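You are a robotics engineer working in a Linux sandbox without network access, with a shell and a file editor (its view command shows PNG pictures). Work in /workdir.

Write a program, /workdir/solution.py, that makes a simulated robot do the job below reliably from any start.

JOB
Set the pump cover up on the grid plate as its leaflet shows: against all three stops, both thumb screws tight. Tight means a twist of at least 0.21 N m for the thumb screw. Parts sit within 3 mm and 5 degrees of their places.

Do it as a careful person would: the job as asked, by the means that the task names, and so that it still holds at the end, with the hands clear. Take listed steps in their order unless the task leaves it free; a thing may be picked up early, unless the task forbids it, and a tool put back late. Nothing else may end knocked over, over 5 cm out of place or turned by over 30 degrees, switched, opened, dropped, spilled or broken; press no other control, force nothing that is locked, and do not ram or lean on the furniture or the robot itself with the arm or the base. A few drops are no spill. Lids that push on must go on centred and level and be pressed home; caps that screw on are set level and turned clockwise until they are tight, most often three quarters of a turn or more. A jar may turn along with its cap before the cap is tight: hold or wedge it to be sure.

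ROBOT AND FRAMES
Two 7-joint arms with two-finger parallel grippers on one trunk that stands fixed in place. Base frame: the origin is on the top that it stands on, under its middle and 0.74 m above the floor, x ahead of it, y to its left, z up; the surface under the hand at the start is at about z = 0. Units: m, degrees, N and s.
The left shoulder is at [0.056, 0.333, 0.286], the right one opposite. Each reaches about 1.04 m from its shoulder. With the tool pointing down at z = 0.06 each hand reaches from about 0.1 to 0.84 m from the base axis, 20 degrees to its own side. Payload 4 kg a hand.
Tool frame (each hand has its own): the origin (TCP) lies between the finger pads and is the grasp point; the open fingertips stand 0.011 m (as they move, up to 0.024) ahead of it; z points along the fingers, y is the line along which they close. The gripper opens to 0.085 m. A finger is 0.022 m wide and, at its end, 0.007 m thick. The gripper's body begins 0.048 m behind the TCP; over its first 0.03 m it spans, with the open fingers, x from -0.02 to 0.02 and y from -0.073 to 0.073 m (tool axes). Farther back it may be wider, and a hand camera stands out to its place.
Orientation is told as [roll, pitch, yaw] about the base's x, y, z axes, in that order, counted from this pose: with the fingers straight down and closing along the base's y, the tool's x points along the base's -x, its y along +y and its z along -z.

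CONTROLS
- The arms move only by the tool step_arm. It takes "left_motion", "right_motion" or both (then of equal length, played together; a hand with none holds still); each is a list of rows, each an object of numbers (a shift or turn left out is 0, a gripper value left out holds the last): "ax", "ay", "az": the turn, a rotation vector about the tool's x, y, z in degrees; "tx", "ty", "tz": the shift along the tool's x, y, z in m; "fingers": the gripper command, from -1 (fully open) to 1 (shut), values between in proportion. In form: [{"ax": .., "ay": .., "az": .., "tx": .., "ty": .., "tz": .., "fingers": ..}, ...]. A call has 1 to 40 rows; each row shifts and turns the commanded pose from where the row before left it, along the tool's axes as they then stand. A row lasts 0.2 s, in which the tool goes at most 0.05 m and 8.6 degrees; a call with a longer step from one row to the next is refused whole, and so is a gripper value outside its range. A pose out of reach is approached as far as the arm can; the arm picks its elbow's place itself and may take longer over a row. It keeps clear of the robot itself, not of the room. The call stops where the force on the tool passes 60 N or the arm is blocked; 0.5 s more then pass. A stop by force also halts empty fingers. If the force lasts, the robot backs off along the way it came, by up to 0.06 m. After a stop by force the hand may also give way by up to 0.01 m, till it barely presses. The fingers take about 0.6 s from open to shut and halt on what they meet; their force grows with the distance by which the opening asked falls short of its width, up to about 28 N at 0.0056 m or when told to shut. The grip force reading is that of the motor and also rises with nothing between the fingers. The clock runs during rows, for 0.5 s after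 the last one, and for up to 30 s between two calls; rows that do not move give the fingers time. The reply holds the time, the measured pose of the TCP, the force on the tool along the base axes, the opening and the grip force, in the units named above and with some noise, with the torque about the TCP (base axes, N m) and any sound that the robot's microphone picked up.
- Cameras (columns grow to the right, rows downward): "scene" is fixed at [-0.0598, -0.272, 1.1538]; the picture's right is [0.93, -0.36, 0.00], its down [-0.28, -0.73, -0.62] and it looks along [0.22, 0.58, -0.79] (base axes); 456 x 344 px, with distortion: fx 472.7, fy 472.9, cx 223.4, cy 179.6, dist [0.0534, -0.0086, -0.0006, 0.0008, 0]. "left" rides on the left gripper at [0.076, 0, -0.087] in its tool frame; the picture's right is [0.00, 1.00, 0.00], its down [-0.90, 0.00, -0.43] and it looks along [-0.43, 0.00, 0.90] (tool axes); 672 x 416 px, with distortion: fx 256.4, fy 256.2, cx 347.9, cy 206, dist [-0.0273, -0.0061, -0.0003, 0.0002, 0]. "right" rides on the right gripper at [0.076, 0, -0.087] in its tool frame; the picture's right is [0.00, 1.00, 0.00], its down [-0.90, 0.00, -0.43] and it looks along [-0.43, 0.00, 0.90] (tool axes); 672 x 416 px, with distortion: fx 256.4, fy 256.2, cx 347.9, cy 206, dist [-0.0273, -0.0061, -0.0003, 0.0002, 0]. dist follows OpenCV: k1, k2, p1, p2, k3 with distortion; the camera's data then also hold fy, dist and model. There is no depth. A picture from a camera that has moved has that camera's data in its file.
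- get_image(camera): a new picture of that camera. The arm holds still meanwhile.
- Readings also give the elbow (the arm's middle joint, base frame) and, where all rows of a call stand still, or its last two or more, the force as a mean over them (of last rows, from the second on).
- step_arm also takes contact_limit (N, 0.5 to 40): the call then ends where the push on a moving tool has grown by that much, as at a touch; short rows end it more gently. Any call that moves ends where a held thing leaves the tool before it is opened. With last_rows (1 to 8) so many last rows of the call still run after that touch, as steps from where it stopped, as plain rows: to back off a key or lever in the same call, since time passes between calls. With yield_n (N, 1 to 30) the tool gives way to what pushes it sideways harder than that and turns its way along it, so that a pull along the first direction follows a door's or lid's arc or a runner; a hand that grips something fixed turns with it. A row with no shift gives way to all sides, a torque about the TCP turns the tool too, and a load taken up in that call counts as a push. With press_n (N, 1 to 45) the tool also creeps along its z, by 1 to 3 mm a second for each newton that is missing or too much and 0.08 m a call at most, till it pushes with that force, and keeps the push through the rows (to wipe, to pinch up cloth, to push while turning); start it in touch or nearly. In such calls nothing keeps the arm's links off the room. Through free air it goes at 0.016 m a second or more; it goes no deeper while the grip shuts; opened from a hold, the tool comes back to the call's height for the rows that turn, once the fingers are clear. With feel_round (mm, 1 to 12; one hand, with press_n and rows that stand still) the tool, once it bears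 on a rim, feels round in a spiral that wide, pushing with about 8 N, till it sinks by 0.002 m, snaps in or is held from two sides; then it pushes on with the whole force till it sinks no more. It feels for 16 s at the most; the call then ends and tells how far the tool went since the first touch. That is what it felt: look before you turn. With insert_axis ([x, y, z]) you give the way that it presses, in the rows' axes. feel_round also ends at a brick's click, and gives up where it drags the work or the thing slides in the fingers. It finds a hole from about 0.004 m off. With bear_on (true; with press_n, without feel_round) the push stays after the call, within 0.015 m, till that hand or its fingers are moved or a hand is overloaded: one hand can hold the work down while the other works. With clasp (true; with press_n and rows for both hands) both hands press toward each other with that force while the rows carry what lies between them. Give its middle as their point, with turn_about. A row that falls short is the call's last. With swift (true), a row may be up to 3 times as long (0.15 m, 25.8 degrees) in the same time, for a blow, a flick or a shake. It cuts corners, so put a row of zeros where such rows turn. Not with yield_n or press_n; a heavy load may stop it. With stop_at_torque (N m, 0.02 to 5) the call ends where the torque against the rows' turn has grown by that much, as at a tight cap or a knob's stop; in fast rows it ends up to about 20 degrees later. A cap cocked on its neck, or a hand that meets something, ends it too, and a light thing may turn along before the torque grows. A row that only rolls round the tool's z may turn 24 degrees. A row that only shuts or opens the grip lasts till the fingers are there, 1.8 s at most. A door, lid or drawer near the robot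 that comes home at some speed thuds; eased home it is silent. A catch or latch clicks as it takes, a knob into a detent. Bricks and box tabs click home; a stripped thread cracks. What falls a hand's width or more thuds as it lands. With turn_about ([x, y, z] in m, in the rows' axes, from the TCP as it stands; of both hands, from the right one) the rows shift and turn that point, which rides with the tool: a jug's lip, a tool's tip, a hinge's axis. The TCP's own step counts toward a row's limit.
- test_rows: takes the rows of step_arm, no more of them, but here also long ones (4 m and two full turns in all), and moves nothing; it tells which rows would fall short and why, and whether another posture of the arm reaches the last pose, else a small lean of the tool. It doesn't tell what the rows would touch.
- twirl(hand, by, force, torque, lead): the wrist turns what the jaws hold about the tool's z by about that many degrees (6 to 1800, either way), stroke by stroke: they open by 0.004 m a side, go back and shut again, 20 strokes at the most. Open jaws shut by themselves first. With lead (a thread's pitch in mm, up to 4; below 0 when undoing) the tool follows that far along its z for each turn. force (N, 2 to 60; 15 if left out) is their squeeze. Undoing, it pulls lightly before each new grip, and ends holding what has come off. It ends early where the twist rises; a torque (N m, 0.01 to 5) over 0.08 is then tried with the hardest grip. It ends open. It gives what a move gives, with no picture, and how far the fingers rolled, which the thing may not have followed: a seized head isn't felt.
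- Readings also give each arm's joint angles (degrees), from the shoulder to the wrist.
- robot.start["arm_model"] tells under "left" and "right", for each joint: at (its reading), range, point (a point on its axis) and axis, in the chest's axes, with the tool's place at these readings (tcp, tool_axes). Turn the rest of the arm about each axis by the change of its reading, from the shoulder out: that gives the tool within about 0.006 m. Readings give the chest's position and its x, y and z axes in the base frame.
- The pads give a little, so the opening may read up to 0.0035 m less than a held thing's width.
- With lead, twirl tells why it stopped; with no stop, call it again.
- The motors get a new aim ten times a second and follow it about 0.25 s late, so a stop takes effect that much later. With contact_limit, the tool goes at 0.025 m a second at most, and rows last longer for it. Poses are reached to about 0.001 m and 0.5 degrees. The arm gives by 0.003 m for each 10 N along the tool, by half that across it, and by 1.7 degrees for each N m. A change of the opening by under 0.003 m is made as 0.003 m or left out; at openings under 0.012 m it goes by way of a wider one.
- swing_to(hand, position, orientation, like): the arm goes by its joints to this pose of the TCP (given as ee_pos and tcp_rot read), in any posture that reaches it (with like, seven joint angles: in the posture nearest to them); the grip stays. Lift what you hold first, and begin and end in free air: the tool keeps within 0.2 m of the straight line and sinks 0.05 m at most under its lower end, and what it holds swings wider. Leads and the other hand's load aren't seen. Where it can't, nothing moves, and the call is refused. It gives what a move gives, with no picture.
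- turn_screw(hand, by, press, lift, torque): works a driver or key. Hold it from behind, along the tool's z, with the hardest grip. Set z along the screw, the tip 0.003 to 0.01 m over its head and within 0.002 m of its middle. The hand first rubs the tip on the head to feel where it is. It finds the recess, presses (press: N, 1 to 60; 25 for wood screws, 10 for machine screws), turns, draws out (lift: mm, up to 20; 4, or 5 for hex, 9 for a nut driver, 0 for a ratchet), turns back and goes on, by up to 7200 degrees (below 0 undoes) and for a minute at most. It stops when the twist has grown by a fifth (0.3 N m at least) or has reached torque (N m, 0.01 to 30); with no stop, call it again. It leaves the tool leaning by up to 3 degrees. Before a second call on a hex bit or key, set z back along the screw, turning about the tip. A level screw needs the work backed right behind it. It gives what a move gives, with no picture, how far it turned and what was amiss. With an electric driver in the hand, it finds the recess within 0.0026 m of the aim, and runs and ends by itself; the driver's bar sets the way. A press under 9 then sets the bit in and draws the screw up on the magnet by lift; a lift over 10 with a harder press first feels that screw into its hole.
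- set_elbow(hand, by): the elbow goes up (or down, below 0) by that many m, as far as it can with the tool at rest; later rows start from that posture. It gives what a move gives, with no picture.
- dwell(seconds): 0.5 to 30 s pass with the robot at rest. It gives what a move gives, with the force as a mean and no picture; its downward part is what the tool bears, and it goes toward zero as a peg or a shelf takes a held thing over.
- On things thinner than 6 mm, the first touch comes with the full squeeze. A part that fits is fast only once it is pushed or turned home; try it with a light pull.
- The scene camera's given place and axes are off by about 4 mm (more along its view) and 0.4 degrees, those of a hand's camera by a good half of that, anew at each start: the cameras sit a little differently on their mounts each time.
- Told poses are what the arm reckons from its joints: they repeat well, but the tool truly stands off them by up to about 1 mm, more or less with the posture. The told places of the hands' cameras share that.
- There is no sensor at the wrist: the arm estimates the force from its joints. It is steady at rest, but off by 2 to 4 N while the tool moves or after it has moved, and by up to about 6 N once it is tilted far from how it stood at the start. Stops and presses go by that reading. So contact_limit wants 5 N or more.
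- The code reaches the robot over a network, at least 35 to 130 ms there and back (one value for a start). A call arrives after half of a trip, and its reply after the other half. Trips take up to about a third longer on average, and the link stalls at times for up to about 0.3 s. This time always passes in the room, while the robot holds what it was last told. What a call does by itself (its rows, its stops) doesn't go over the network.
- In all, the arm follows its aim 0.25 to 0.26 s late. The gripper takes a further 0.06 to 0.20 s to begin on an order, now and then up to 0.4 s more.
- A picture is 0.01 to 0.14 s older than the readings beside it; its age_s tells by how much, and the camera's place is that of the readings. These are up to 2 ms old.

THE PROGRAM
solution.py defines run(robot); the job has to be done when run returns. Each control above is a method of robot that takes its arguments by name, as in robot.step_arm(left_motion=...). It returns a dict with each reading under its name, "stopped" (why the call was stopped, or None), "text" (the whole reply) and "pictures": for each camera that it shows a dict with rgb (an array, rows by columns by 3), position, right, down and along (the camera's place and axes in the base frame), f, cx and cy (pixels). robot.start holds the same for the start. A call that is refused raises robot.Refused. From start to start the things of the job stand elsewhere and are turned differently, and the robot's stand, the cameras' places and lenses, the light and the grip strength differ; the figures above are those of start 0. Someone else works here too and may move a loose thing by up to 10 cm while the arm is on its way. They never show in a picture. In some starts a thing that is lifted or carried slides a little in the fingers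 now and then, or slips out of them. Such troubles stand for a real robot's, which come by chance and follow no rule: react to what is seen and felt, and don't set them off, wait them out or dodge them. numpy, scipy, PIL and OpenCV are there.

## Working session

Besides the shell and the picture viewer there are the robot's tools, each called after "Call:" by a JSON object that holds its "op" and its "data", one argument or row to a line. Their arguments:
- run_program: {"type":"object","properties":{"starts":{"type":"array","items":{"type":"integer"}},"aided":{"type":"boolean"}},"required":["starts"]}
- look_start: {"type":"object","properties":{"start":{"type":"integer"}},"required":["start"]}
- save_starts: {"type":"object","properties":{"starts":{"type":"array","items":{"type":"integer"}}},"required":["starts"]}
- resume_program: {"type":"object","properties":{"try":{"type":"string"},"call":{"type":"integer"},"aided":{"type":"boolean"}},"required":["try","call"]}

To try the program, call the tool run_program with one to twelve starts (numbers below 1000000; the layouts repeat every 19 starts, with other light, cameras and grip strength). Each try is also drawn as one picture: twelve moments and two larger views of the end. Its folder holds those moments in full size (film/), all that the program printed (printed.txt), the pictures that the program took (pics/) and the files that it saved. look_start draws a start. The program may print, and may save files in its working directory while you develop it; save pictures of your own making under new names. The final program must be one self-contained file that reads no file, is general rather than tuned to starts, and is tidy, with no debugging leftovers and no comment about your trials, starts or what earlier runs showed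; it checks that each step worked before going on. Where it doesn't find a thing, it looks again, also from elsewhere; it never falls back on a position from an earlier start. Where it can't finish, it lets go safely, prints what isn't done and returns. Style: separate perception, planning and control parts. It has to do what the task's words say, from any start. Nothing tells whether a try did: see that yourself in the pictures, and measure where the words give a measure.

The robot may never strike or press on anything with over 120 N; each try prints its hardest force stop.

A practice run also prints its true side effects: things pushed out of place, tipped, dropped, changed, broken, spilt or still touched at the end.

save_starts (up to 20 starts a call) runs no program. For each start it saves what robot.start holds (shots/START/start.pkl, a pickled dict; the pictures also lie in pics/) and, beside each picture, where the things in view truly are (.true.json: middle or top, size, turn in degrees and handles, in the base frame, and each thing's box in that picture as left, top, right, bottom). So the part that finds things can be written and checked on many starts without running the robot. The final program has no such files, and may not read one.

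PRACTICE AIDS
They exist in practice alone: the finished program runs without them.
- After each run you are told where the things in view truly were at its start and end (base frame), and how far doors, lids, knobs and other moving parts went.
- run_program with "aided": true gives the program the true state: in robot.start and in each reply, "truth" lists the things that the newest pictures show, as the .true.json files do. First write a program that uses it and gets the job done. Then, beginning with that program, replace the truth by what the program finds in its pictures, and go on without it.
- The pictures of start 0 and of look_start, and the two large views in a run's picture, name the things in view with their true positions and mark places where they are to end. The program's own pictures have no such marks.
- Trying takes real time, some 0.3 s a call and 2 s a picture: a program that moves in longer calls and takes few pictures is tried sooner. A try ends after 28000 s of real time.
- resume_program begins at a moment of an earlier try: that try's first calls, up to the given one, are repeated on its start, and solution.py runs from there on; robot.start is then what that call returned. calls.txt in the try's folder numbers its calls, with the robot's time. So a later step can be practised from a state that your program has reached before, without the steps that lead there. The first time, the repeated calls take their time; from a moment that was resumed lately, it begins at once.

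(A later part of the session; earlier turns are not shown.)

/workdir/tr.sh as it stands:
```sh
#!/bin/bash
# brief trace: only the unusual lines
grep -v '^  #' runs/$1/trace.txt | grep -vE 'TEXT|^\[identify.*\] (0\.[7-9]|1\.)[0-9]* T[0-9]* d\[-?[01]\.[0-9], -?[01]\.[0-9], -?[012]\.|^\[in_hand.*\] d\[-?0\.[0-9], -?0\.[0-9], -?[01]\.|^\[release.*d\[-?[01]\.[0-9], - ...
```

```bash
cd /workdir && cat src/38_moves.py
```

```text
# ======================================================================================
# Planning: which part goes where, and in which hand
# ======================================================================================

@dataclass(frozen=True, eq=False)
class Stance:
    """How the hand stands at one end of a move."""
    part_pose: Pose
    tool: Pose
    posture: np.ndarray
    opening: float

    @property
    def stand_off(self):
        return self.tool.shifted(-STAND_OFF * self.tool.axis)


@dataclass(frozen=True, eq=False)
class Goal:
    """A pose to bring a part to: in a seat of the plate, or else on the bench."""
    pose: Pose
    seat: Seat = None


@dataclass(frozen=True, eq=False)
class Move:
    arm: object
    part: Part
    source: object      # the part itself, or the station that it is thought to be at
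    goal: Goal
    width: float
    pick: Stance
    place: Stance
    cost: float


def cheapest(moves):
    return min((move for move in moves if move), key=lambda move: move.cost, default=None)


class Planner:
    """Plans moves for the bench as it is now. Each arm comes with its free space, and the
    setbacks are (arm, tool pose) pairs that did not work."""
    EASY = 8.5

    def __init__(self, bench, spaces, setbacks):
        self.bench, self.spaces, self.setbacks = bench, spaces, setbacks
        self.maps = {}

    def clearance(self, *without):
        if without not in self.maps:
            self.maps = {without: Clearance(self.bench.plate, self.bench.obstacles(without))}
        return self.maps[without]

    def reach(self, arm, p, R, rise=TRAVEL_FLOOR + 0.02):
        """Postures from which the arm can come in to these tool poses from travelling height, and rise
        that far from them: each with the index of its pose, and a cost."""
        space, chain = self.spaces[arm], arm.chain
        q, index = chain.postures(p, R, FEW_SWIVELS)
        cost = np.zeros(len(q))
        for back, lift in ((0, 0), (STAND_OFF, 0), (STAND_OFF, None), (0, rise)):
            lift = np.maximum(space.floor_lift(q) + 0.01, 0)[:, None] if lift is None else lift
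            q, reached = chain.solve(q, p[index] - back * R[index, :, 2] + lift * UP, R[index], rounds=5)
            gaps = space.gaps(q)
            cost = cost + 0.4 * strain(chain, q) + np.interp(gaps, [0, 0.012, 0.035], [1.1, 0.25, 0])
            good = reached & (chain.slack(q) > MIN_SLACK) & (gaps > 0.001)
            q, index, cost = q[good], index[good], cost[good]
        for failed, tool in self.setbacks:
            if failed is arm:
                near = np.linalg.norm(p - tool.p, axis=-1) < 0.03
                cost += 1.5 * (near & ((R * tool.R).sum((1, 2)) > 2.85))[index]
        return q, index, cost

    def carry(self, arm, picks, places, costs):
        """The best way between two sets of tool poses, given a table of costs for their pairs: the
        whole cost, and at each end the index of the pose and the posture. None if there is no way."""
        (q0, index0, cost0), (q1, index1, cost1) = self.reach(arm, *picks), self.reach(arm, *places)
        cost0 = cost0 + 0.08 * travel(arm.posture, q0)
        total = costs[index0][:, index1] + cost0[:, None] + cost1 + 0.15 * travel(q0[:, None], q1)
        if not np.isfinite(total).any():
            return None
        a, b = np.unravel_index(np.argsort(total, axis=None)[:240:2], total.shape)
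        total = total[a, b] + self.spaces[arm].detour(q0[a], q1[b])
        a, b = a[total.argmin()], b[total.argmin()]
        return total.min(), (index0[a], q0[a]), (index1[b], q1[b])

    def transfer(self, part, goals, stations=(), without=(), limit=np.inf):
        """The cheapest move that takes a part straight to one of these goals, or None. It starts where
        the part is, or else at one of the stations; some other parts may be thought away."""
        clearance = self.clearance(part, *without)
        starts = [(pose, start) for start in stations or [part] for pose in spins_of(part.kind, start.pose)]
        ends = [(pose, goal) for goal in goals for pose in spins_of(part.kind, goal.pose)]
        families = []
        for holds in holds_of(part.kind):
            picks, places = self.handy(holds, starts, 0.2 if stations else 0.72), self.handy(holds, ends, 0.2)
            if picks and places:
                least = holds.costs.min() + sum(min(way[2] for way in ways) for ways in (picks, places))
                families.append((least, holds, picks, places))
        best = None
        for least, *family in sorted(families, key=lambda family: family[0]):
            if least + 1.5 < (best.cost if best else limit):
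                best = cheapest([best, self.best_of(part, clearance, *family)])
        return best

    @staticmethod
    def handy(holds, poses, most_roll):
        """Of these (pose, goal) pairs, those that keep the hand upright enough, each with a cost."""
        ways = []
        for pose, goal in poses:
            R = pose.R @ holds.R
            tilt, roll = angle_between(R[:, 2], -UP), abs(R[2, 1])
            if tilt < STEEPEST and roll < most_roll:
                ways.append((pose, goal, 1.1 * tilt + 2 * roll))
        return ways

    def best_of(self, part, clearance, holds, *both):
        """The cheapest move with one family of holds and these ways to pick and to place."""
        places, costs, both = holds.places, holds.costs, list(both)
        for exact in (False, True):
            tables = []
            for end, ways in enumerate(both):
                table = np.array([clearance.cost(holds.width, pose.R @ holds.R, pose(places), exact) + cost
                                  for pose, _, cost in ways])
                useful = np.isfinite(table).any(1)
                if not useful.any():
                    return None
                both[end] = list(itertools.compress(ways, useful))
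                tables.append(table[useful])
            if not exact:
                worth = [costs + tables[0].min(0) + tables[1].min(0)]
                worth += [worth[0] - table.min(0).clip(0, 9) + table.clip(0, 9).mean(0) for table in tables]
                keep = np.unique(np.argsort(worth, axis=1)[:, :6])
                places, costs = places[keep], costs[keep]
        costs = costs + tables[0][:, None] + tables[1]
        tools = [(np.array([pose(places[i]) for (pose, *_), i in zip(ways, table.argmin(1))]),
                  np.array([pose.R @ holds.R for pose, *_ in ways])) for ways, table in zip(both, tables)]
        moves = []
        for arm in self.spaces:
            way = self.carry(arm, *tools, costs.min(-1))
            if way:
                cost, (i, q0), (j, q1) = way
                hold, stances = Pose(places[costs[i, j].argmin()], holds.R), []
                for (pose, *_), q in ((both[0][i], q0), (both[1][j], q1)):
                    stances.append(Stance(pose, pose * hold, q, clearance.opening(holds.width, pose * hold)))
                moves.append(Move(arm, part, both[0][i][1], both[1][j][1], holds.width, *stances, cost))
        return cheapest(moves)

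    def upright_over(self, point):
        """For working straight down at a point: the best arm, its tool pose, the shift and turn that lead
        back from there, and the posture at that end. At the edge of an arm's reach the tool comes
        in leaning, and may have to keep a little of that lean."""
        options = []
        slants = [(0, 0)] + [(side * kept, side * 0.2) for side in (1, -1) for kept in np.radians([0, 1.5, 3])]
        for arm, (kept, lean) in itertools.product(self.spaces, slants):
            across = unit(np.cross(UP, point - arm.chain.shoulder))
            back = np.concatenate([0.06 * UP, lean * across])
            R = rotation(kept * across) @ tool_turn(np.radians(range(0, 360, 30)))
            q, index, costs = self.reach(arm, np.tile(point + back[:3], (len(R), 1)), rotation(back[3:]) @ R, rise=0)
            low, reached = arm.chain.solve(q, point, R[index], rounds=12)
            costs += strain(arm.chain, low) + 0.08 * travel(arm.posture, q) + 80 * abs(kept) + 4 * abs(lean)
            options += [(costs[i], arm, Pose(point, R[index[i]]), back, q[i])
                        for i in np.flatnonzero(reached & (arm.chain.slack(low) > MIN_SLACK))]
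        if not options:
            raise Setback("neither arm reaches there")
        return min(options, key=lambda option: option[0])[1:]

    def spare_holes(self, part):
        """Goals in the free holes along the plate's front."""
        if part.kind.flat:
            return []
        depth = -PLATE_TOP if part.kind is SCREW else -PEG_LENGTH
        goals = [self.goal_of(Seat(part.kind, hole, depth)) for hole in SPARE_HOLES]
        return [goal for goal in goals if not self.in_the_way(Part(part.kind, goal.pose), 0.012)][:3]

    def spare_spots(self, part, shun=(), awkward=False):
        """Goals on the roomiest free spots of the bench, where a flat part lies on its face and a round
        one on its side; or else the awkward way, a strap on its edge and a round part on its head."""
        plate, kind = self.bench.plate, part.kind
        tilt = turn_about(int(not kind.flat), np.radians(([0, 90] if kind.flat else [kind.lying, 180])[awkward]))
        spots = plate(flat_grid(np.arange(-0.28, 0.27, 0.01), np.arange(-0.3, 0.15, 0.01), 0.001 - PLATE_TOP))
        spots = spots.reshape(-1, 3)
        room = self.clearance(part).beside(spots)
        posts = np.array([*(arm.chain.base for arm in self.spaces), MAST_BALLS[0, :3], *shun])
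        apart = np.linalg.norm((spots - posts[:, None])[..., :2], axis=-1)
        room = np.minimum(room, apart.min(0) - 0.08)
        cramped = np.maximum(0.33 - apart[:len(self.spaces)].min(0), 0)
        worth = np.where(room > np.linalg.norm(kind.corners - kind.middle, axis=1).max() + 0.005,
                         room - 0.08 * np.linalg.norm(spots - part.middle, axis=1) - 0.4 * cramped, -1)
        goals = []
        for _ in range(4):
            if worth.max() == -1:
                break
            spot = spots[worth.argmax()]
            worth[np.linalg.norm(spots - spot, axis=1) < 0.07] = -1
            for yaw in np.radians(range(0, 360, 360 if awkward and not kind.flat else 30)):
                pose = centred(kind, spot, turn_about(2, yaw) @ tilt)
                goals.append(Goal(pose.shifted(-pose(kind.corners)[:, 2].min() * UP)))
        return goals

    def goal_of(self, seat):
        return Goal(self.bench.plate * seat.pose, seat)

    def in_the_way(self, part, gap):
        """The movable parts that lie over this one."""
        return [other for other in self.bench.movable() if other is not part and part.lies_under(other, gap)]

    def set_aside(self, part, shun):
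        """A move that takes a part, or first what lies on it, to somewhere far from these points."""
        for _ in range(3):
            part = max([part, *self.in_the_way(part, -0.0015)], key=lambda other: other.middle[2])
        holes = [goal for goal in self.spare_holes(part)
                 if all(np.linalg.norm(goal.pose.p - point) > 0.06 for point in shun)]
        return ((part.kind is not SCREW and holes and self.transfer(part, holes))
                or self.transfer(part, self.spare_spots(part, shun) + holes))

    def by_way_of(self, part, stations, goals):
        """A move to a station from which the part can go on to one of the goals, at the cost of both.
        By turns, the station is tried that is best for the one move and for the other."""
        best, stations = None, list(stations)
        for turn in range(min(12, len(stations))):
            if turn % 2:
                onward = self.transfer(part, goals, stations)
                if onward is None:
                    break
                station = onward.source
                move = self.transfer(part, [station])
            else:
                move = self.transfer(part, stations)
                if move is None:
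                    break
                station = move.goal
                onward = self.transfer(part, goals, [station])
            stations.remove(station)
            best = cheapest([best, move and onward and replace(move, cost=move.cost + onward.cost - 3)])
            if best and (turn or best.cost < self.EASY - 2):
                break
        return best

    def laying_down(self, part):
        """For a round part on its head or a strap on its edge, a move on the way to its lying on the bench."""
        if tilt_of(part.pose) < (30 if part.kind is STRAP else 135):
            return None
        spots = self.spare_spots(part)
        return self.transfer(part, spots) or self.by_way_of(part, self.spare_spots(part, awkward=True), spots)

    def making_room(self, part, goals):
        """A move that takes away a neighbour which keeps the hand from the part or from its goal."""
        ends = [part.middle, goals[0].pose.p]

        def distance(other):
            return min(np.linalg.norm(other.middle - end) for end in ends)

        near = sorted((other for other in self.bench.loose() if other is not part and distance(other) < 0.12),
                      key=distance)
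        for crowd in [[other] for other in near[:3]] + [near] * (len(near) > 1):
            onward = self.transfer(part, goals, without=crowd)
            for other in crowd if onward else []:
                move = self.set_aside(other, ends)
                if move:
                    return replace(move, cost=move.cost + onward.cost - 3)
        return None

    def towards(self, seat):
        """The next move on the way to filling a seat, or None."""
        goal = self.goal_of(seat)
        if seat is COVER_SEAT and self.bench.cover_on_rests():
            return self.transfer(self.bench.cover_on_rests(), [goal])
        parts = [part for part in self.bench.loose() if part.kind is seat.kind]
        blockers = self.in_the_way(Part(seat.kind, goal.pose), 0.022 if seat.kind in (COVER, SCREW) else 0.003)
        if any(blocker not in parts for blocker in blockers) or len(blockers) > 1:
            return cheapest(self.set_aside(blocker, [goal.pose.p]) for blocker in blockers)
        parts = blockers or parts
        free = [part for part in parts if not self.in_the_way(part, -0.0015)]
        if not free:
            return cheapest(self.set_aside(other, [part.middle, goal.pose.p])
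                            for part in parts for other in self.in_the_way(part, -0.0015))
        best = None
        for part in sorted(free, key=lambda part: tilt_of(part.pose)):
            best = cheapest([best, self.transfer(part, [goal], limit=best.cost if best else np.inf)])
        for part in free:
            holes = self.spare_holes(part)
            for plan in (lambda: self.by_way_of(part, holes, [goal]),
                         lambda: self.making_room(part, [goal, *holes]),
                         lambda: self.by_way_of(part, self.spare_spots(part), [goal, *holes])):
                if best is None or best.cost > self.EASY:
                    best = cheapest([best, plan()])
        return best or cheapest(map(self.laying_down, free))
```

```bash
cd /workdir && cat src/50_look.py src/52_hand.py
```

```text
# ======================================================================================
# Control: looking
# ======================================================================================

class Lookout:
    """Moves the cameras about, and keeps the knowledge of the bench up to date."""

    def __init__(self, rig):
        self.rig = rig
        self.chance = np.random.default_rng(1)
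        self.plates = {}        # the plate's pose as each arm has it
        rig.plate = self.first_sight_of_plate()
        self.bench = Bench(rig.plate)

    def first_sight_of_plate(self):
        rig, pictures = self.rig, self.rig.robot.start["pictures"]
        scene = Camera(pictures["scene"])
        views = [View(arm.camera, pictures[arm.side], arm.pose, arm.opening) for arm in rig.arms]
        plate = find_plate(views + [View(scene, pictures["scene"])])
        for arm in rig.arms:
            if plate is None:
                with suppress(Setback):
                    rig.park(arm)
                views.append(arm.picture())
                plate = find_plate(views + [View(scene, rig.call("get_image", camera="scene")["pictures"]["scene"])])
        if plate is None:
            raise Failure("the grid plate was not found")
        return plate

    def tour(self, arm, postures):
        views = []
        for posture in postures:
            with suppress(Setback):
                self.rig.travel_to(arm, [posture])
                views.append(arm.picture())
        return views

    def calibrate(self, arm, views):
        """Finds how an arm's camera sits on it, and where exactly the plate lies."""
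        rough = self.rig.plate
        if not self.plates:
            rough = find_plate(views, rough.p[:2] - 0.22, rough.p[:2] + 0.22) or rough
        sightings = [(view, *measure_grid(view, rough, 0.008)) for view in views]
        sightings = [sighting for sighting in sightings if len(sighting[1]) >= 8]
        if len(sightings) >= 2:
            arm.camera.mount, self.plates[arm] = calibrate(sightings, rough)
            arm.camera.white = plate_colour([view for view, _, _ in sightings], self.plates[arm])
            self.rig.plate = self.bench.plate = self.plates[arm]

    def survey(self):
        """Looks the whole bench over; the first time, each camera is also calibrated on the plate."""
        rig, views, earlier = self.rig, [], []
        points = rig.plate(flat_grid(np.arange(-.365, .36, .03), np.arange(-.33, .4, .03), 0)).reshape(-1, 3)
        points = points[room_heights(rig.plate, points) == 0]
        feet = np.array([MAST_BALLS[0, :2]] + [arm.chain.base[:2] for arm in rig.arms])
        points = points[np.linalg.norm(points[:, None, :2] - feet, axis=-1).min(1) > 0.06]
        for arm in sorted(rig.arms, key=lambda arm: abs(np.linalg.norm(arm.chain.base - rig.plate.p) - 0.45)):
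            with suppress(Setback):
                rig.call_on(arm)
            postures = survey_postures(rig.space(arm), arm.camera, arm.posture, points, 2.5, earlier, self.chance)
            taken = self.tour(arm, postures)
            if arm not in self.plates:
                taken += self.tour(arm, plate_postures(rig.space(arm), arm.posture, rig.plate, self.chance))
                self.calibrate(arm, taken)
            views += taken
        self.bench.take_stock(views)

    def close_views(self, arm, point, count, earlier=(), then=None, span=0.03):
        """New views of a point, each from another side than those before it."""
        views, things = [], self.bench.parts + self.bench.holders
        for _ in range(count):
            places = [*earlier, *(view.pose.p for view in views)]
            with suppress(Setback):
                self.rig.travel_to(arm, close_postures(self.rig.space(arm), arm.camera, arm.posture,
                                                       arm.posture if then is None else then,
                                                       point, span, places, things, self.chance))
                views.append(arm.picture())
        return views

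    def confirm(self, part, views):
        """Brings a part's pose up to date from close views, and forgets whatever they show to have gone.
        Returns whether all is as it was thought to be."""
        bench = self.bench
        pose, sureness = identify(part.kind, part.middle, [view.facing(part, bench.parts) for view in views],
                                  bench.blocks, [part.pose])
        others = [other for other in bench.parts if other is not part and other.kind is part.kind]
        if sureness > SURE and not any(other.covers(pose(part.kind.middle), 0.002) for other in others):
            part.pose = pose
        else:
            bench.forget(part)
        return not bench.review(views) and part in bench.parts

    def search(self, arm, point):
        """Looks round a point for what has changed; if a part is still missing, looks everywhere."""
        views = self.close_views(arm, point * [1, 1, 0] + 0.02 * UP, 3, span=0.08)
        self.bench.review(views)
        self.bench.search_near(views, point)
        if self.bench.missing():
            self.survey()

    def find_again(self, arm):
        """Looks for a part that has left this arm's hand, and for what it may have disturbed."""
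        point = arm.pose.p + STAND_OFF * arm.pose.axis
        if np.linalg.norm((point - self.bench.plate.p)[:2]) < 0.2:
            self.inspect(arm)
        if self.bench.missing():
            self.search(arm, point)

    def against_plate(self, arm, view):
        """A view of the plate, freed of the arm's errors by the holes that show in it."""
        return view.moved(self.bench.plate * relocate_plate(view, self.plates[arm]).inverse())

    def inspect(self, arm):
        """Measures the parts in their seats anew, and looks for those that have left them."""
        bench = self.bench
        self.rig.call_on(arm)
        arm.open_to(FULL_OPENING)
        views = [self.against_plate(arm, view) for view in self.close_views(arm, bench.plate(0.03 * UP), 4, span=0.09)]
        if len(views) < 2:
            raise Setback("the plate could not be looked over")
        for seat in reversed(LEAFLET):
            part = bench.part_in(seat)
            if part:
                bench.remeasure(part, views)
        bench.review(views)
        bench.search_near(views, bench.plate.p, 0.16)

    def set_down_pose(self, arm, part):
        """Where a picture shows the part that the arm has just set down, or None."""
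        view = self.against_plate(arm, arm.picture())
        return still_there(part.kind, part.pose, [view.facing(part, self.bench.parts)])


# ======================================================================================
# Control: handling the parts
# ======================================================================================

HOVER = {STRAP: 0.024, SCREW: 0.054, COVER: 0.032}
PEG_HOVER = 0.026
COVER_CLEAR, COVER_HOME = np.array([0.002, -0.002, 0.0]), np.array([-0.0012, 0.0009, 0.0])
SCREW_PITCH, SCREW_TORQUE, WHOLE_THREAD = 1.25, 0.33, 2400
SCREW_GRIP_HEIGHT = 0.077


class Transfer:
    """Carries out one move, from the grip on its part to the look at where that has ended."""

    def __init__(self, lookout, move):
        self.lookout, self.rig, self.bench = lookout, lookout.rig, lookout.bench
        self.move, self.arm, self.part, self.kind = move, move.arm, move.part, move.part.kind
        self.hover = HOVER.get(self.kind, PEG_HOVER)

    def carry_out(self):
        arm, stance = self.arm, self.move.pick
        arm.open_to(stance.opening)
        self.rig.come_down_to(arm, stance.stand_off, stance.posture)
        if self.move.goal.seat and self.part is self.bench.cover_on_rests():
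            self.seat_cover(relocate_plate(arm.picture(), self.lookout.plates[arm]))
        else:
            self.grip(stance.part_pose, stance.opening)
            self.lift()
            self.place()

    def holding(self):
        return -0.0065 < self.arm.opening - self.move.width < 0.003

    def let_go(self, opening):
        arm = self.arm
        arm.open_to(opening)
        arm.load = None
        arm.glide(arm.aim.shifted(-STAND_OFF * arm.aim.axis), pace=0.015)

    def look_at_load(self, downs=()):
        """Measures how the part sits in the fingers. One that is only laid aside need not show."""
        arm, view = self.arm, self.arm.picture()
        if not self.holding():
            raise Setback(f"the fingers do not hold the {self.kind.name}")
        held = in_hand(self.kind, arm.load.pose, view, downs)
        if held:
            arm.load = Part(self.kind, held)
        elif self.move.goal.seat:
            raise Setback(f"the {self.kind.name} is not in the fingers as it should be")
        return view

    def grip(self, part_pose, opening):
        """Goes in from the stand-off and takes hold."""
        arm, stance = self.arm, self.move.pick
        try:
            if arm.feel(part_pose * stance.part_pose.inverse() * stance.tool) > 0.003:
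                raise Setback(f"the hand met something on its way to a {self.kind.name}")
            arm.open_to(0.0)
            arm.load = Part(self.kind, between_pads(self.kind, arm.pose.inverse() * part_pose))
            self.look_at_load()
        except Setback:
            self.let_go(opening)
            raise

    def lift(self):
        """Draws the part out of its place; one that does not come easily is left there."""
        arm, stance, gripped = self.arm, self.move.pick, self.arm.aim
        out = stance.part_pose.axis if tilt_of(stance.part_pose) < 15 else UP
        if arm.feel(gripped.shifted(0.03 * out), 0.0, force=16.0) > 0.004 or not self.holding():
            if self.holding():
                arm.feel(gripped)
            self.let_go(stance.opening)
            raise Setback(f"a {self.kind.name} was not lifted")

    def tool_for(self, plate, offset):
        """The tool pose that brings the load to its goal, for this pose of the plate."""
        goal = plate * self.bench.plate.inverse() * self.move.place.part_pose
        return goal.shifted(plate.R @ offset) * self.arm.load.pose.inverse()

    def lower(self, tool, into_hole):
        """Sets the load down, feeling for the hole if it lands on the rim. Returns whether it got
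        there, allowing for a slide between the pads."""
        arm = self.arm
        short = arm.feel(tool.shifted(-0.001 * UP), self.hover)
        for _ in range(2 * into_hole):
            if short > 0.0035:
                arm.press(-UP, 10.0, feel_round=4)
                if arm.pose.p[2] < tool.p[2] - 0.006:
                    return False
                short = arm.feel(arm.aim.shifted((tool.p[2] - 0.001 - arm.aim.p[2]) * UP))
        return short < 0.007

    def place(self):
        arm, stance, seat = self.arm, self.move.place, self.move.goal.seat
        offset = COVER_CLEAR * (seat is COVER_SEAT)
        plate = self.lookout.plates[arm]
        downs = [-tool.R[2] for tool in (self.move.pick.tool, stance.tool)]
        downs = downs[:1 + (angle_between(*downs) > 0.3)]
        for _ in range(3):
            self.rig.come_down_to(arm, self.tool_for(plate, offset).shifted((self.hover + 0.008) * UP), stance.posture)
            plate = relocate_plate(self.look_at_load(downs), self.lookout.plates[arm])
            tool = self.tool_for(plate, offset)
            if angle_between(tool.axis, stance.tool.axis) > np.radians(20):
                break
            arm.glide(tool.shifted((self.hover - 0.004) * UP))
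            if self.lower(tool, into_hole=seat not in (None, COVER_SEAT)):
                return self.seat_cover(plate) if seat is COVER_SEAT else self.release(plate)
            arm.glide(arm.aim.shifted((tool.p[2] + self.hover - arm.aim.p[2]) * UP), pace=0.008)
        raise Setback(f"a {self.kind.name} did not go into its place")

    def release(self, plate):
        """Lets go, and looks where the part has ended."""
        arm, part = self.arm, self.part
        pose = self.bench.plate * plate.inverse() * arm.pose * arm.load.pose
        part.pose = pose.shifted((self.move.place.part_pose.p[2] - pose.p[2]) * UP)
        self.let_go(self.move.place.opening)
        pose = self.lookout.set_down_pose(arm, part)
        if pose is None:
            raise Setback(f"a {self.kind.name} did not stay where it was put")
        part.pose = pose

    def seat_cover(self, plate):
        """Slides the cover over its rests until it bears on all three stops."""
        arm = self.arm
        for _ in range(4):
            if arm.load is None:
                self.grip(plate * self.bench.plate.inverse() * self.part.pose, self.move.place.opening)
            arm.settle(self.tool_for(plate, COVER_HOME))
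            self.release(plate)
            if against_stops(self.bench.plate.inverse() * self.part.pose):
                return
        raise Setback("the cover does not stay against its stops")

    def put_back(self):
        """Sets whatever is still in the fingers down where it came from, or else where the hand is."""
        arm, stance = self.arm, self.move.pick
        with suppress(Setback):
            if arm.opening > 0.004:
                self.rig.come_down_to(arm, stance.tool.shifted((self.hover + 0.015) * UP), stance.posture)
        with suppress(Setback):
            if arm.opening > 0.004:
                arm.feel(arm.aim.shifted((stance.tool.p[2] - 0.003 - arm.aim.p[2]) * UP), self.hover)
        self.let_go(stance.opening)


def work_screw(lookout, arm, tool, back, posture, degrees):
    """Turns a thumb screw with the hand straight over it, until it has gone that far, is tight or
    has come off. Returns whether it came tight."""
    rig, way = lookout.rig, float(np.sign(degrees))
    rig.call_on(arm)
    arm.open_to(0.04)
    rig.come_down_to(arm, tool.nudged(back), posture)
    tool = relocate_plate(arm.picture(), lookout.plates[arm]) * lookout.bench.plate.inverse() * tool
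    stopped, left = None, abs(degrees) if arm.feel(tool) < 0.003 else 0
    while left > 30 and not stopped:
        stopped, rolled = arm.twirl(by=way * min(left, 1800), force=25, lead=way * SCREW_PITCH,
                                    torque=SCREW_TORQUE if way > 0 else 2 * SCREW_TORQUE)
        left -= max(rolled, 200)
    arm.open_to(0.04)
    arm.glide(arm.aim.nudged(back), pace=0.012)
    return way > 0 and "torque asked for" in (stopped or "")
```

```bash
cd /workdir && cat t9.py t21.py; OMP_NUM_THREADS=1 timeout 500 python t9.py 019_start18/123 2>&1 | tail -20
```

```text
from rs import *
run,ck=sys.argv[1].split('/'); job=job_at(run,int(ck)); b=job.bench
print(G['_loose'](b)); seat=b.first_gap(); print(seat)
P=job.planner()
import functools
def spy(name):
    f=getattr(Planner,name)
    def g(s,part,*a,**k):
        t=time.process_time(); r=f(s,part,*a,**k)
        print('  '*(name=='transfer'),name,part.kind.name,b.plate.inverse()(part.middle).round(3),len(a[0]),'w/o',len(k.get('without',[])),'from',len(a[1]) if len(a)>1 else 0,'->',r and dev.describe(r,b,G)+str(b.plate.inverse()(r.goal.pose.p).round(3)),f'{time.process_time()-t:.1f}s')
        return r
    setattr(Planner,name,g)
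for n in('transfer','by_way_of','making_room','set_aside'): spy(n)
m=P.towards(seat); print(m and dev.describe(m,b,G))
T=b.plate.inverse()(b.clutter.tops()); T=T[T[:,0]<.3]
im=np.full((900,800,3),255,np.uint8)
pt=lambda p:(int((p[0]+.4)*1000),int((.45-p[1])*1000))
for p in b.plate.inverse()(b.obstacles([]))[::3]: cv2.circle(im,pt(p),0,(150,150,150))
for p in T: cv2.circle(im,pt(p),1,(0,0,255))
cv2.imwrite('v/a.png',im)
# quiet offline plan for first checkpoints: python t21.py RUN...
from t3 import *
import io,contextlib
from multiprocessing import Pool
def one(run):
    ck=min(int(x[:-3]) for x in os.listdir(f'runs/{run}/ck')); f=io.StringIO(); t=time.process_time()
    with contextlib.redirect_stdout(f):
        job=job_at(run,ck); simulate(job,True)
        for seat in SCREW_SEATS:
            try: job.planner().upright_over(job.bench.plate(seat.pose(SCREW_GRIP_HEIGHT*UP)))
            except Setback as e: print('  SCREW',seat,e)
    return f'{run} {time.process_time()-t:.0f}s\n'+''.join(l+'\n' for l in f.getvalue().split('\n')[1:-1] if 'NO MOVE' in l or 'SCREW' in l or 'legs 0' in l or float(l.split('cost ')[1].split()[0])>6.5 or float(l.split('stray ')[1].split()[0])>.2)
for o in Pool(2).imap(one,sys.argv[1:]): print(o,end='',flush=True)
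   transfer rest [-0.1   -0.271 -0.007] 1 w/o 0 from 0 -> None 0.6s
   transfer rest [-0.1   -0.271 -0.007] 44 w/o 0 from 0 -> r rest (-0.100,-0.271) T180 -> bench w20 lean 60/-30 gap 8.0/8.0 cost 5.1[-0.042 -0.28  -0.007] 2.2s
   transfer rest [-0.1   -0.271 -0.007] 4 w/o 0 from 1 -> None 2.1s
   transfer rest [-0.1   -0.271 -0.007] 4 w/o 0 from 43 -> l rest (-0.100,-0.271) T180 -> (3, -2) w20 lean -30/60 gap 8.0/8.0 cost 5.7[ 0.09  -0.06  -0.013] 3.7s
   transfer rest [-0.1   -0.271 -0.007] 1 w/o 0 from 0 -> None 0.1s
   transfer rest [-0.1   -0.271 -0.007] 42 w/o 0 from 0 -> r rest (-0.100,-0.271) T180 -> bench w20 lean 60/-30 gap 8.0/8.0 cost 5.2[-0.05   0.152 -0.007] 2.0s
   transfer rest [-0.1   -0.271 -0.007] 4 w/o 0 from 1 -> None 0.2s
   transfer rest [-0.1   -0.271 -0.007] 4 w/o 0 from 41 -> l rest (-0.100,-0.271) T180 -> (3, -2) w20 lean -30/60 gap 8.0/8.0 cost 5.7[ 0.09  -0.06  -0.013] 2.9s
   transfer rest [-0.1   -0.271 -0.007] 1 w/o 0 from 0 -> None 0.1s
   transfer rest [-0.1   -0.271 -0.007] 40 w/o 0 from 0 -> r rest (-0.100,-0.271) T180 -> bench w20 lean 60/-30 gap 8.0/8.0 cost 5.2[-0.047  0.14  -0.007] 1.5s
   transfer rest [-0.1   -0.271 -0.007] 4 w/o 0 from 1 -> None 0.2s
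   transfer rest [-0.1   -0.271 -0.007] 4 w/o 0 from 39 -> r rest (-0.100,-0.271) T180 -> (3, -2) w20 lean 60/-30 gap 8.0/8.0 cost 5.8[ 0.09  -0.06  -0.013] 2.9s
   transfer rest [-0.1   -0.271 -0.007] 1 w/o 0 from 0 -> None 0.4s
   transfer rest [-0.1   -0.271 -0.007] 38 w/o 0 from 0 -> r rest (-0.100,-0.271) T180 -> bench w20 lean -45/45 gap 8.0/8.0 cost 6.0[-0.089 -0.25  -0.007] 1.2s
   transfer rest [-0.1   -0.271 -0.007] 4 w/o 0 from 1 -> None 0.1s
   transfer rest [-0.1   -0.271 -0.007] 4 w/o 0 from 37 -> r rest (-0.100,-0.271) T180 -> (3, -2) w20 lean 45/-45 gap 8.0/8.0 cost 5.9[ 0.09  -0.06  -0.013] 2.3s
   transfer rest [-0.1   -0.271 -0.007] 1 w/o 0 from 0 -> None 0.1s
 by_way_of rest [-0.1   -0.271 -0.007] 48 w/o 0 from 4 -> None 34.0s
   transfer rest [-0.1   -0.271 -0.007] 48 w/o 0 from 0 -> r rest (-0.100,-0.271) T180 -> bench w20 lean 60/-30 gap 8.0/8.0 cost 4.9[-0.1   -0.247 -0.007] 1.8s
r rest (-0.100,-0.271) T180 -> bench w20 lean 60/-30 gap 8.0/8.0 cost 4.9
```

```bash
cd /workdir && cat t3.py; OMP_NUM_THREADS=1 timeout 570 python t21.py 019_start18 2>&1 | tail -20; ./tr.sh 019_start18 150 | head -70
```

```text
# offline planning test from a checkpoint: python t3.py RUN CK
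from rs import *
def simulate(job,quiet=False):
    b=job.bench; rig=job.rig; rig.parking={}
    for a in rig.arms:
        q=parking_postures(rig.space(a),a.posture)[0]; a.posture=q; rig.parking[a]=q
    print('park',[np.degrees(a.posture).round() for a in rig.arms])
    for seat in LEAFLET:
        for k in range(5):
            if b.part_in(seat): break
            t=time.process_time(); m=job.planner().towards(seat)
            if m is None:
                print('  NO MOVE',seat,f'{time.process_time()-t:.1f}s',[(b.plate.inverse()(p.middle).round(3),round(tilt_of(p.pose))) for p in b.loose() if p.kind is seat.kind])
                for p in b.loose():
                    if p.kind is seat.kind: p.pose=b.plate*seat.pose; break
                break
            o=rig.other(m.arm); o.posture=rig.parking[o]
            sp=job.rig.work_space(m.arm); P=sp.path(m.pick.posture,m.place.posture)
            st=-1
            if P:
                R=[m.pick.posture,*P]; st=straying(m.arm.chain.forward(np.concatenate([np.linspace(a,c,15) for a,c in zip(R,R[1:])]))[0][:,-1])
            if not quiet or m.cost>6.5 or m.goal.seat is not seat or not 0<st<.08: print('  ',dev.describe(m,b,G),f'{time.process_time()-t:.1f}s legs {len(P or [])} stray {st:.2f} dq {np.degrees(np.abs(m.pick.posture-m.place.posture).max()):.0f}')
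            m.part.pose=m.place.part_pose; m.arm.posture=m.place.posture
if __name__=='__main__':
    for r in sys.argv[1:]:
        run,ck=r.split('/'); print(r); simulate(job_at(run,int(ck)))
019_start18 100s
   l strap (-0.340,0.162) T0 -> bench w72 lean -15/-15 gap 8.0/5.2 cost 7.2 3.5s legs 1 stray 0.06 dq 58
[take_stock 33.9s] 20 views,2 holders; rest [-198,127,7]; rest [29,-108,6]; rest [127,-75,-7] T180; stop [-153,141,16]; stop [-328,-50,18]; stop [-16,-136,17];  post [-45,-92,11];  post [170,206,11]; cover [32,147,-9]; strap [-340,162,-11]; strap [132,55,-11]; screw [224,101,-2] T80; screw [205,-106,48]; tower [-117,96,43]; tower [173,122,43] T0 missing []
48 > r rest (-0.198,0.127) T0 -> (-1,1) w20 lean -0/0 gap 8.0/8.0 cost 1.9
72 > r rest (0.029,-0.108) T0 -> (-1,-1) w20 lean -0/0 gap 8.0/8.0 cost 2.6
95 > r rest (0.127,-0.075) T180 -> bench w20 lean 30/30 gap 4.7/8.0 cost 6.2
[in_hand 0.1s] d[-1.1,0.1,1.7] r[0.0,0.0,0.0] like 0.94 agree 0.99
123 > r rest (-0.100,-0.271) T180 -> bench w20 lean 30/30 gap 8.0/8.0 cost 4.4
[in_hand 0.1s] d[-1.5,0.0,2.3] r[-0.0,0.0,-0.0] like 1.03 agree 1.00
147 > r rest (-0.101,-0.271) T180 -> bench w20 lean 30/30 gap 8.0/8.0 cost 4.4
[in_hand 0.1s] d[-1.4,0.0,2.1] r[0.0,0.0,0.0] like 1.02 agree 1.00
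172 > r rest (-0.100,-0.271) T180 -> bench w20 lean 30/30 gap 8.0/8.0 cost 4.4
198 > r rest (-0.100,-0.271) T180 -> bench w20 lean 30/30 gap 8.0/8.0 cost 4.4
[in_hand 0.1s] d[-1.3,0.1,2.0] r[0.0,0.0,-0.0] like 1.02 agree 1.00
223 > r rest (-0.100,-0.271) T180 -> bench w20 lean 30/30 gap 8.0/8.0 cost 4.4
[in_hand 0.1s] d[-1.4,0.0,2.2] r[0.0,0.0,-0.0] like 1.04 agree 1.00
248 > r rest (-0.100,-0.271) T180 -> bench w20 lean 30/30 gap 8.0/8.0 cost 4.4
[in_hand 0.1s] d[-1.5,0.0,2.2] r[0.0,0.0,0.0] like 1.03 agree 1.00
273 > r rest (-0.100,-0.271) T180 -> bench w20 lean 30/30 gap 8.0/8.0 cost 4.4
[in_hand 0.1s] d[-1.2,0.0,1.9] r[0.0,0.0,0.0] like 0.99 agree 1.00
297 > r rest (-0.100,-0.271) T180 -> bench w20 lean 30/30 gap 8.0/8.0 cost 4.4
PRINT Setback: the fingers do not hold the rest.
[search_near 0.3s] stop [-153,141,16]; stop [-328,-50,18]; stop [-16,-136,17];  post [-45,-92,11];  post [170,206,11]; cover [32,147,-9]; strap [-340,
324 > r rest (-0.080,-0.178) T180 -> bench w20 lean 30/30 gap 8.0/8.0 cost 5.5
[in_hand 0.1s] d[-1.3,-0.1,2.0] r[-0.0,0.0,-0.0] like 1.06 agree 1.00
351 > r rest (-0.029,-0.300) T180 -> bench w20 lean 30/30 gap 8.0/8.0 cost 4.7
[in_hand 0.1s] d[-1.4,-0.1,2.0] r[-0.0,0.0,-0.0] like 1.05 agree 1.00
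379 > r rest (-0.060,-0.300) T180 -> bench w20 lean 30/30 gap 8.0/8.0 cost 5.0
[in_hand 0.1s] d[-1.1,-0.0,1.7] r[-0.0,0.0,-0.0] like 1.02 agree 1.00
407 > r rest (-0.100,-0.220) T180 -> bench w20 lean 30/30 gap 8.0/8.0 cost 5.2
434 > r rest (-0.030,-0.300) T180 -> bench w20 lean 30/30 gap 8.0/8.0 cost 4.7
462 > r rest (-0.060,-0.300) T180 -> bench w20 lean 30/30 gap 8.0/8.0 cost 5.0
[in_hand 0.1s] d[-1.4,0.0,2.2] r[0.0,0.0,0.0] like 1.02 agree 1.00
489 > r rest (-0.100,-0.220) T180 -> bench w20 lean 30/30 gap 8.0/8.0 cost 5.2
514 > r rest (-0.029,-0.300) T180 -> bench w20 lean 30/30 gap 8.0/8.0 cost 4.7
542 > r rest (-0.060,-0.300) T180 -> bench w20 lean 30/30 gap 8.0/8.0 cost 5.0
570 > r rest (-0.100,-0.220) T180 -> bench w20 lean 30/30 gap 8.0/8.0 cost 5.2
597 > r rest (-0.030,-0.300) T180 -> bench w20 lean 30/30 gap 8.0/8.0 cost 4.6
PRINT The pump cover is not set up: no way was found to bring the rest (1,0) into place.
```

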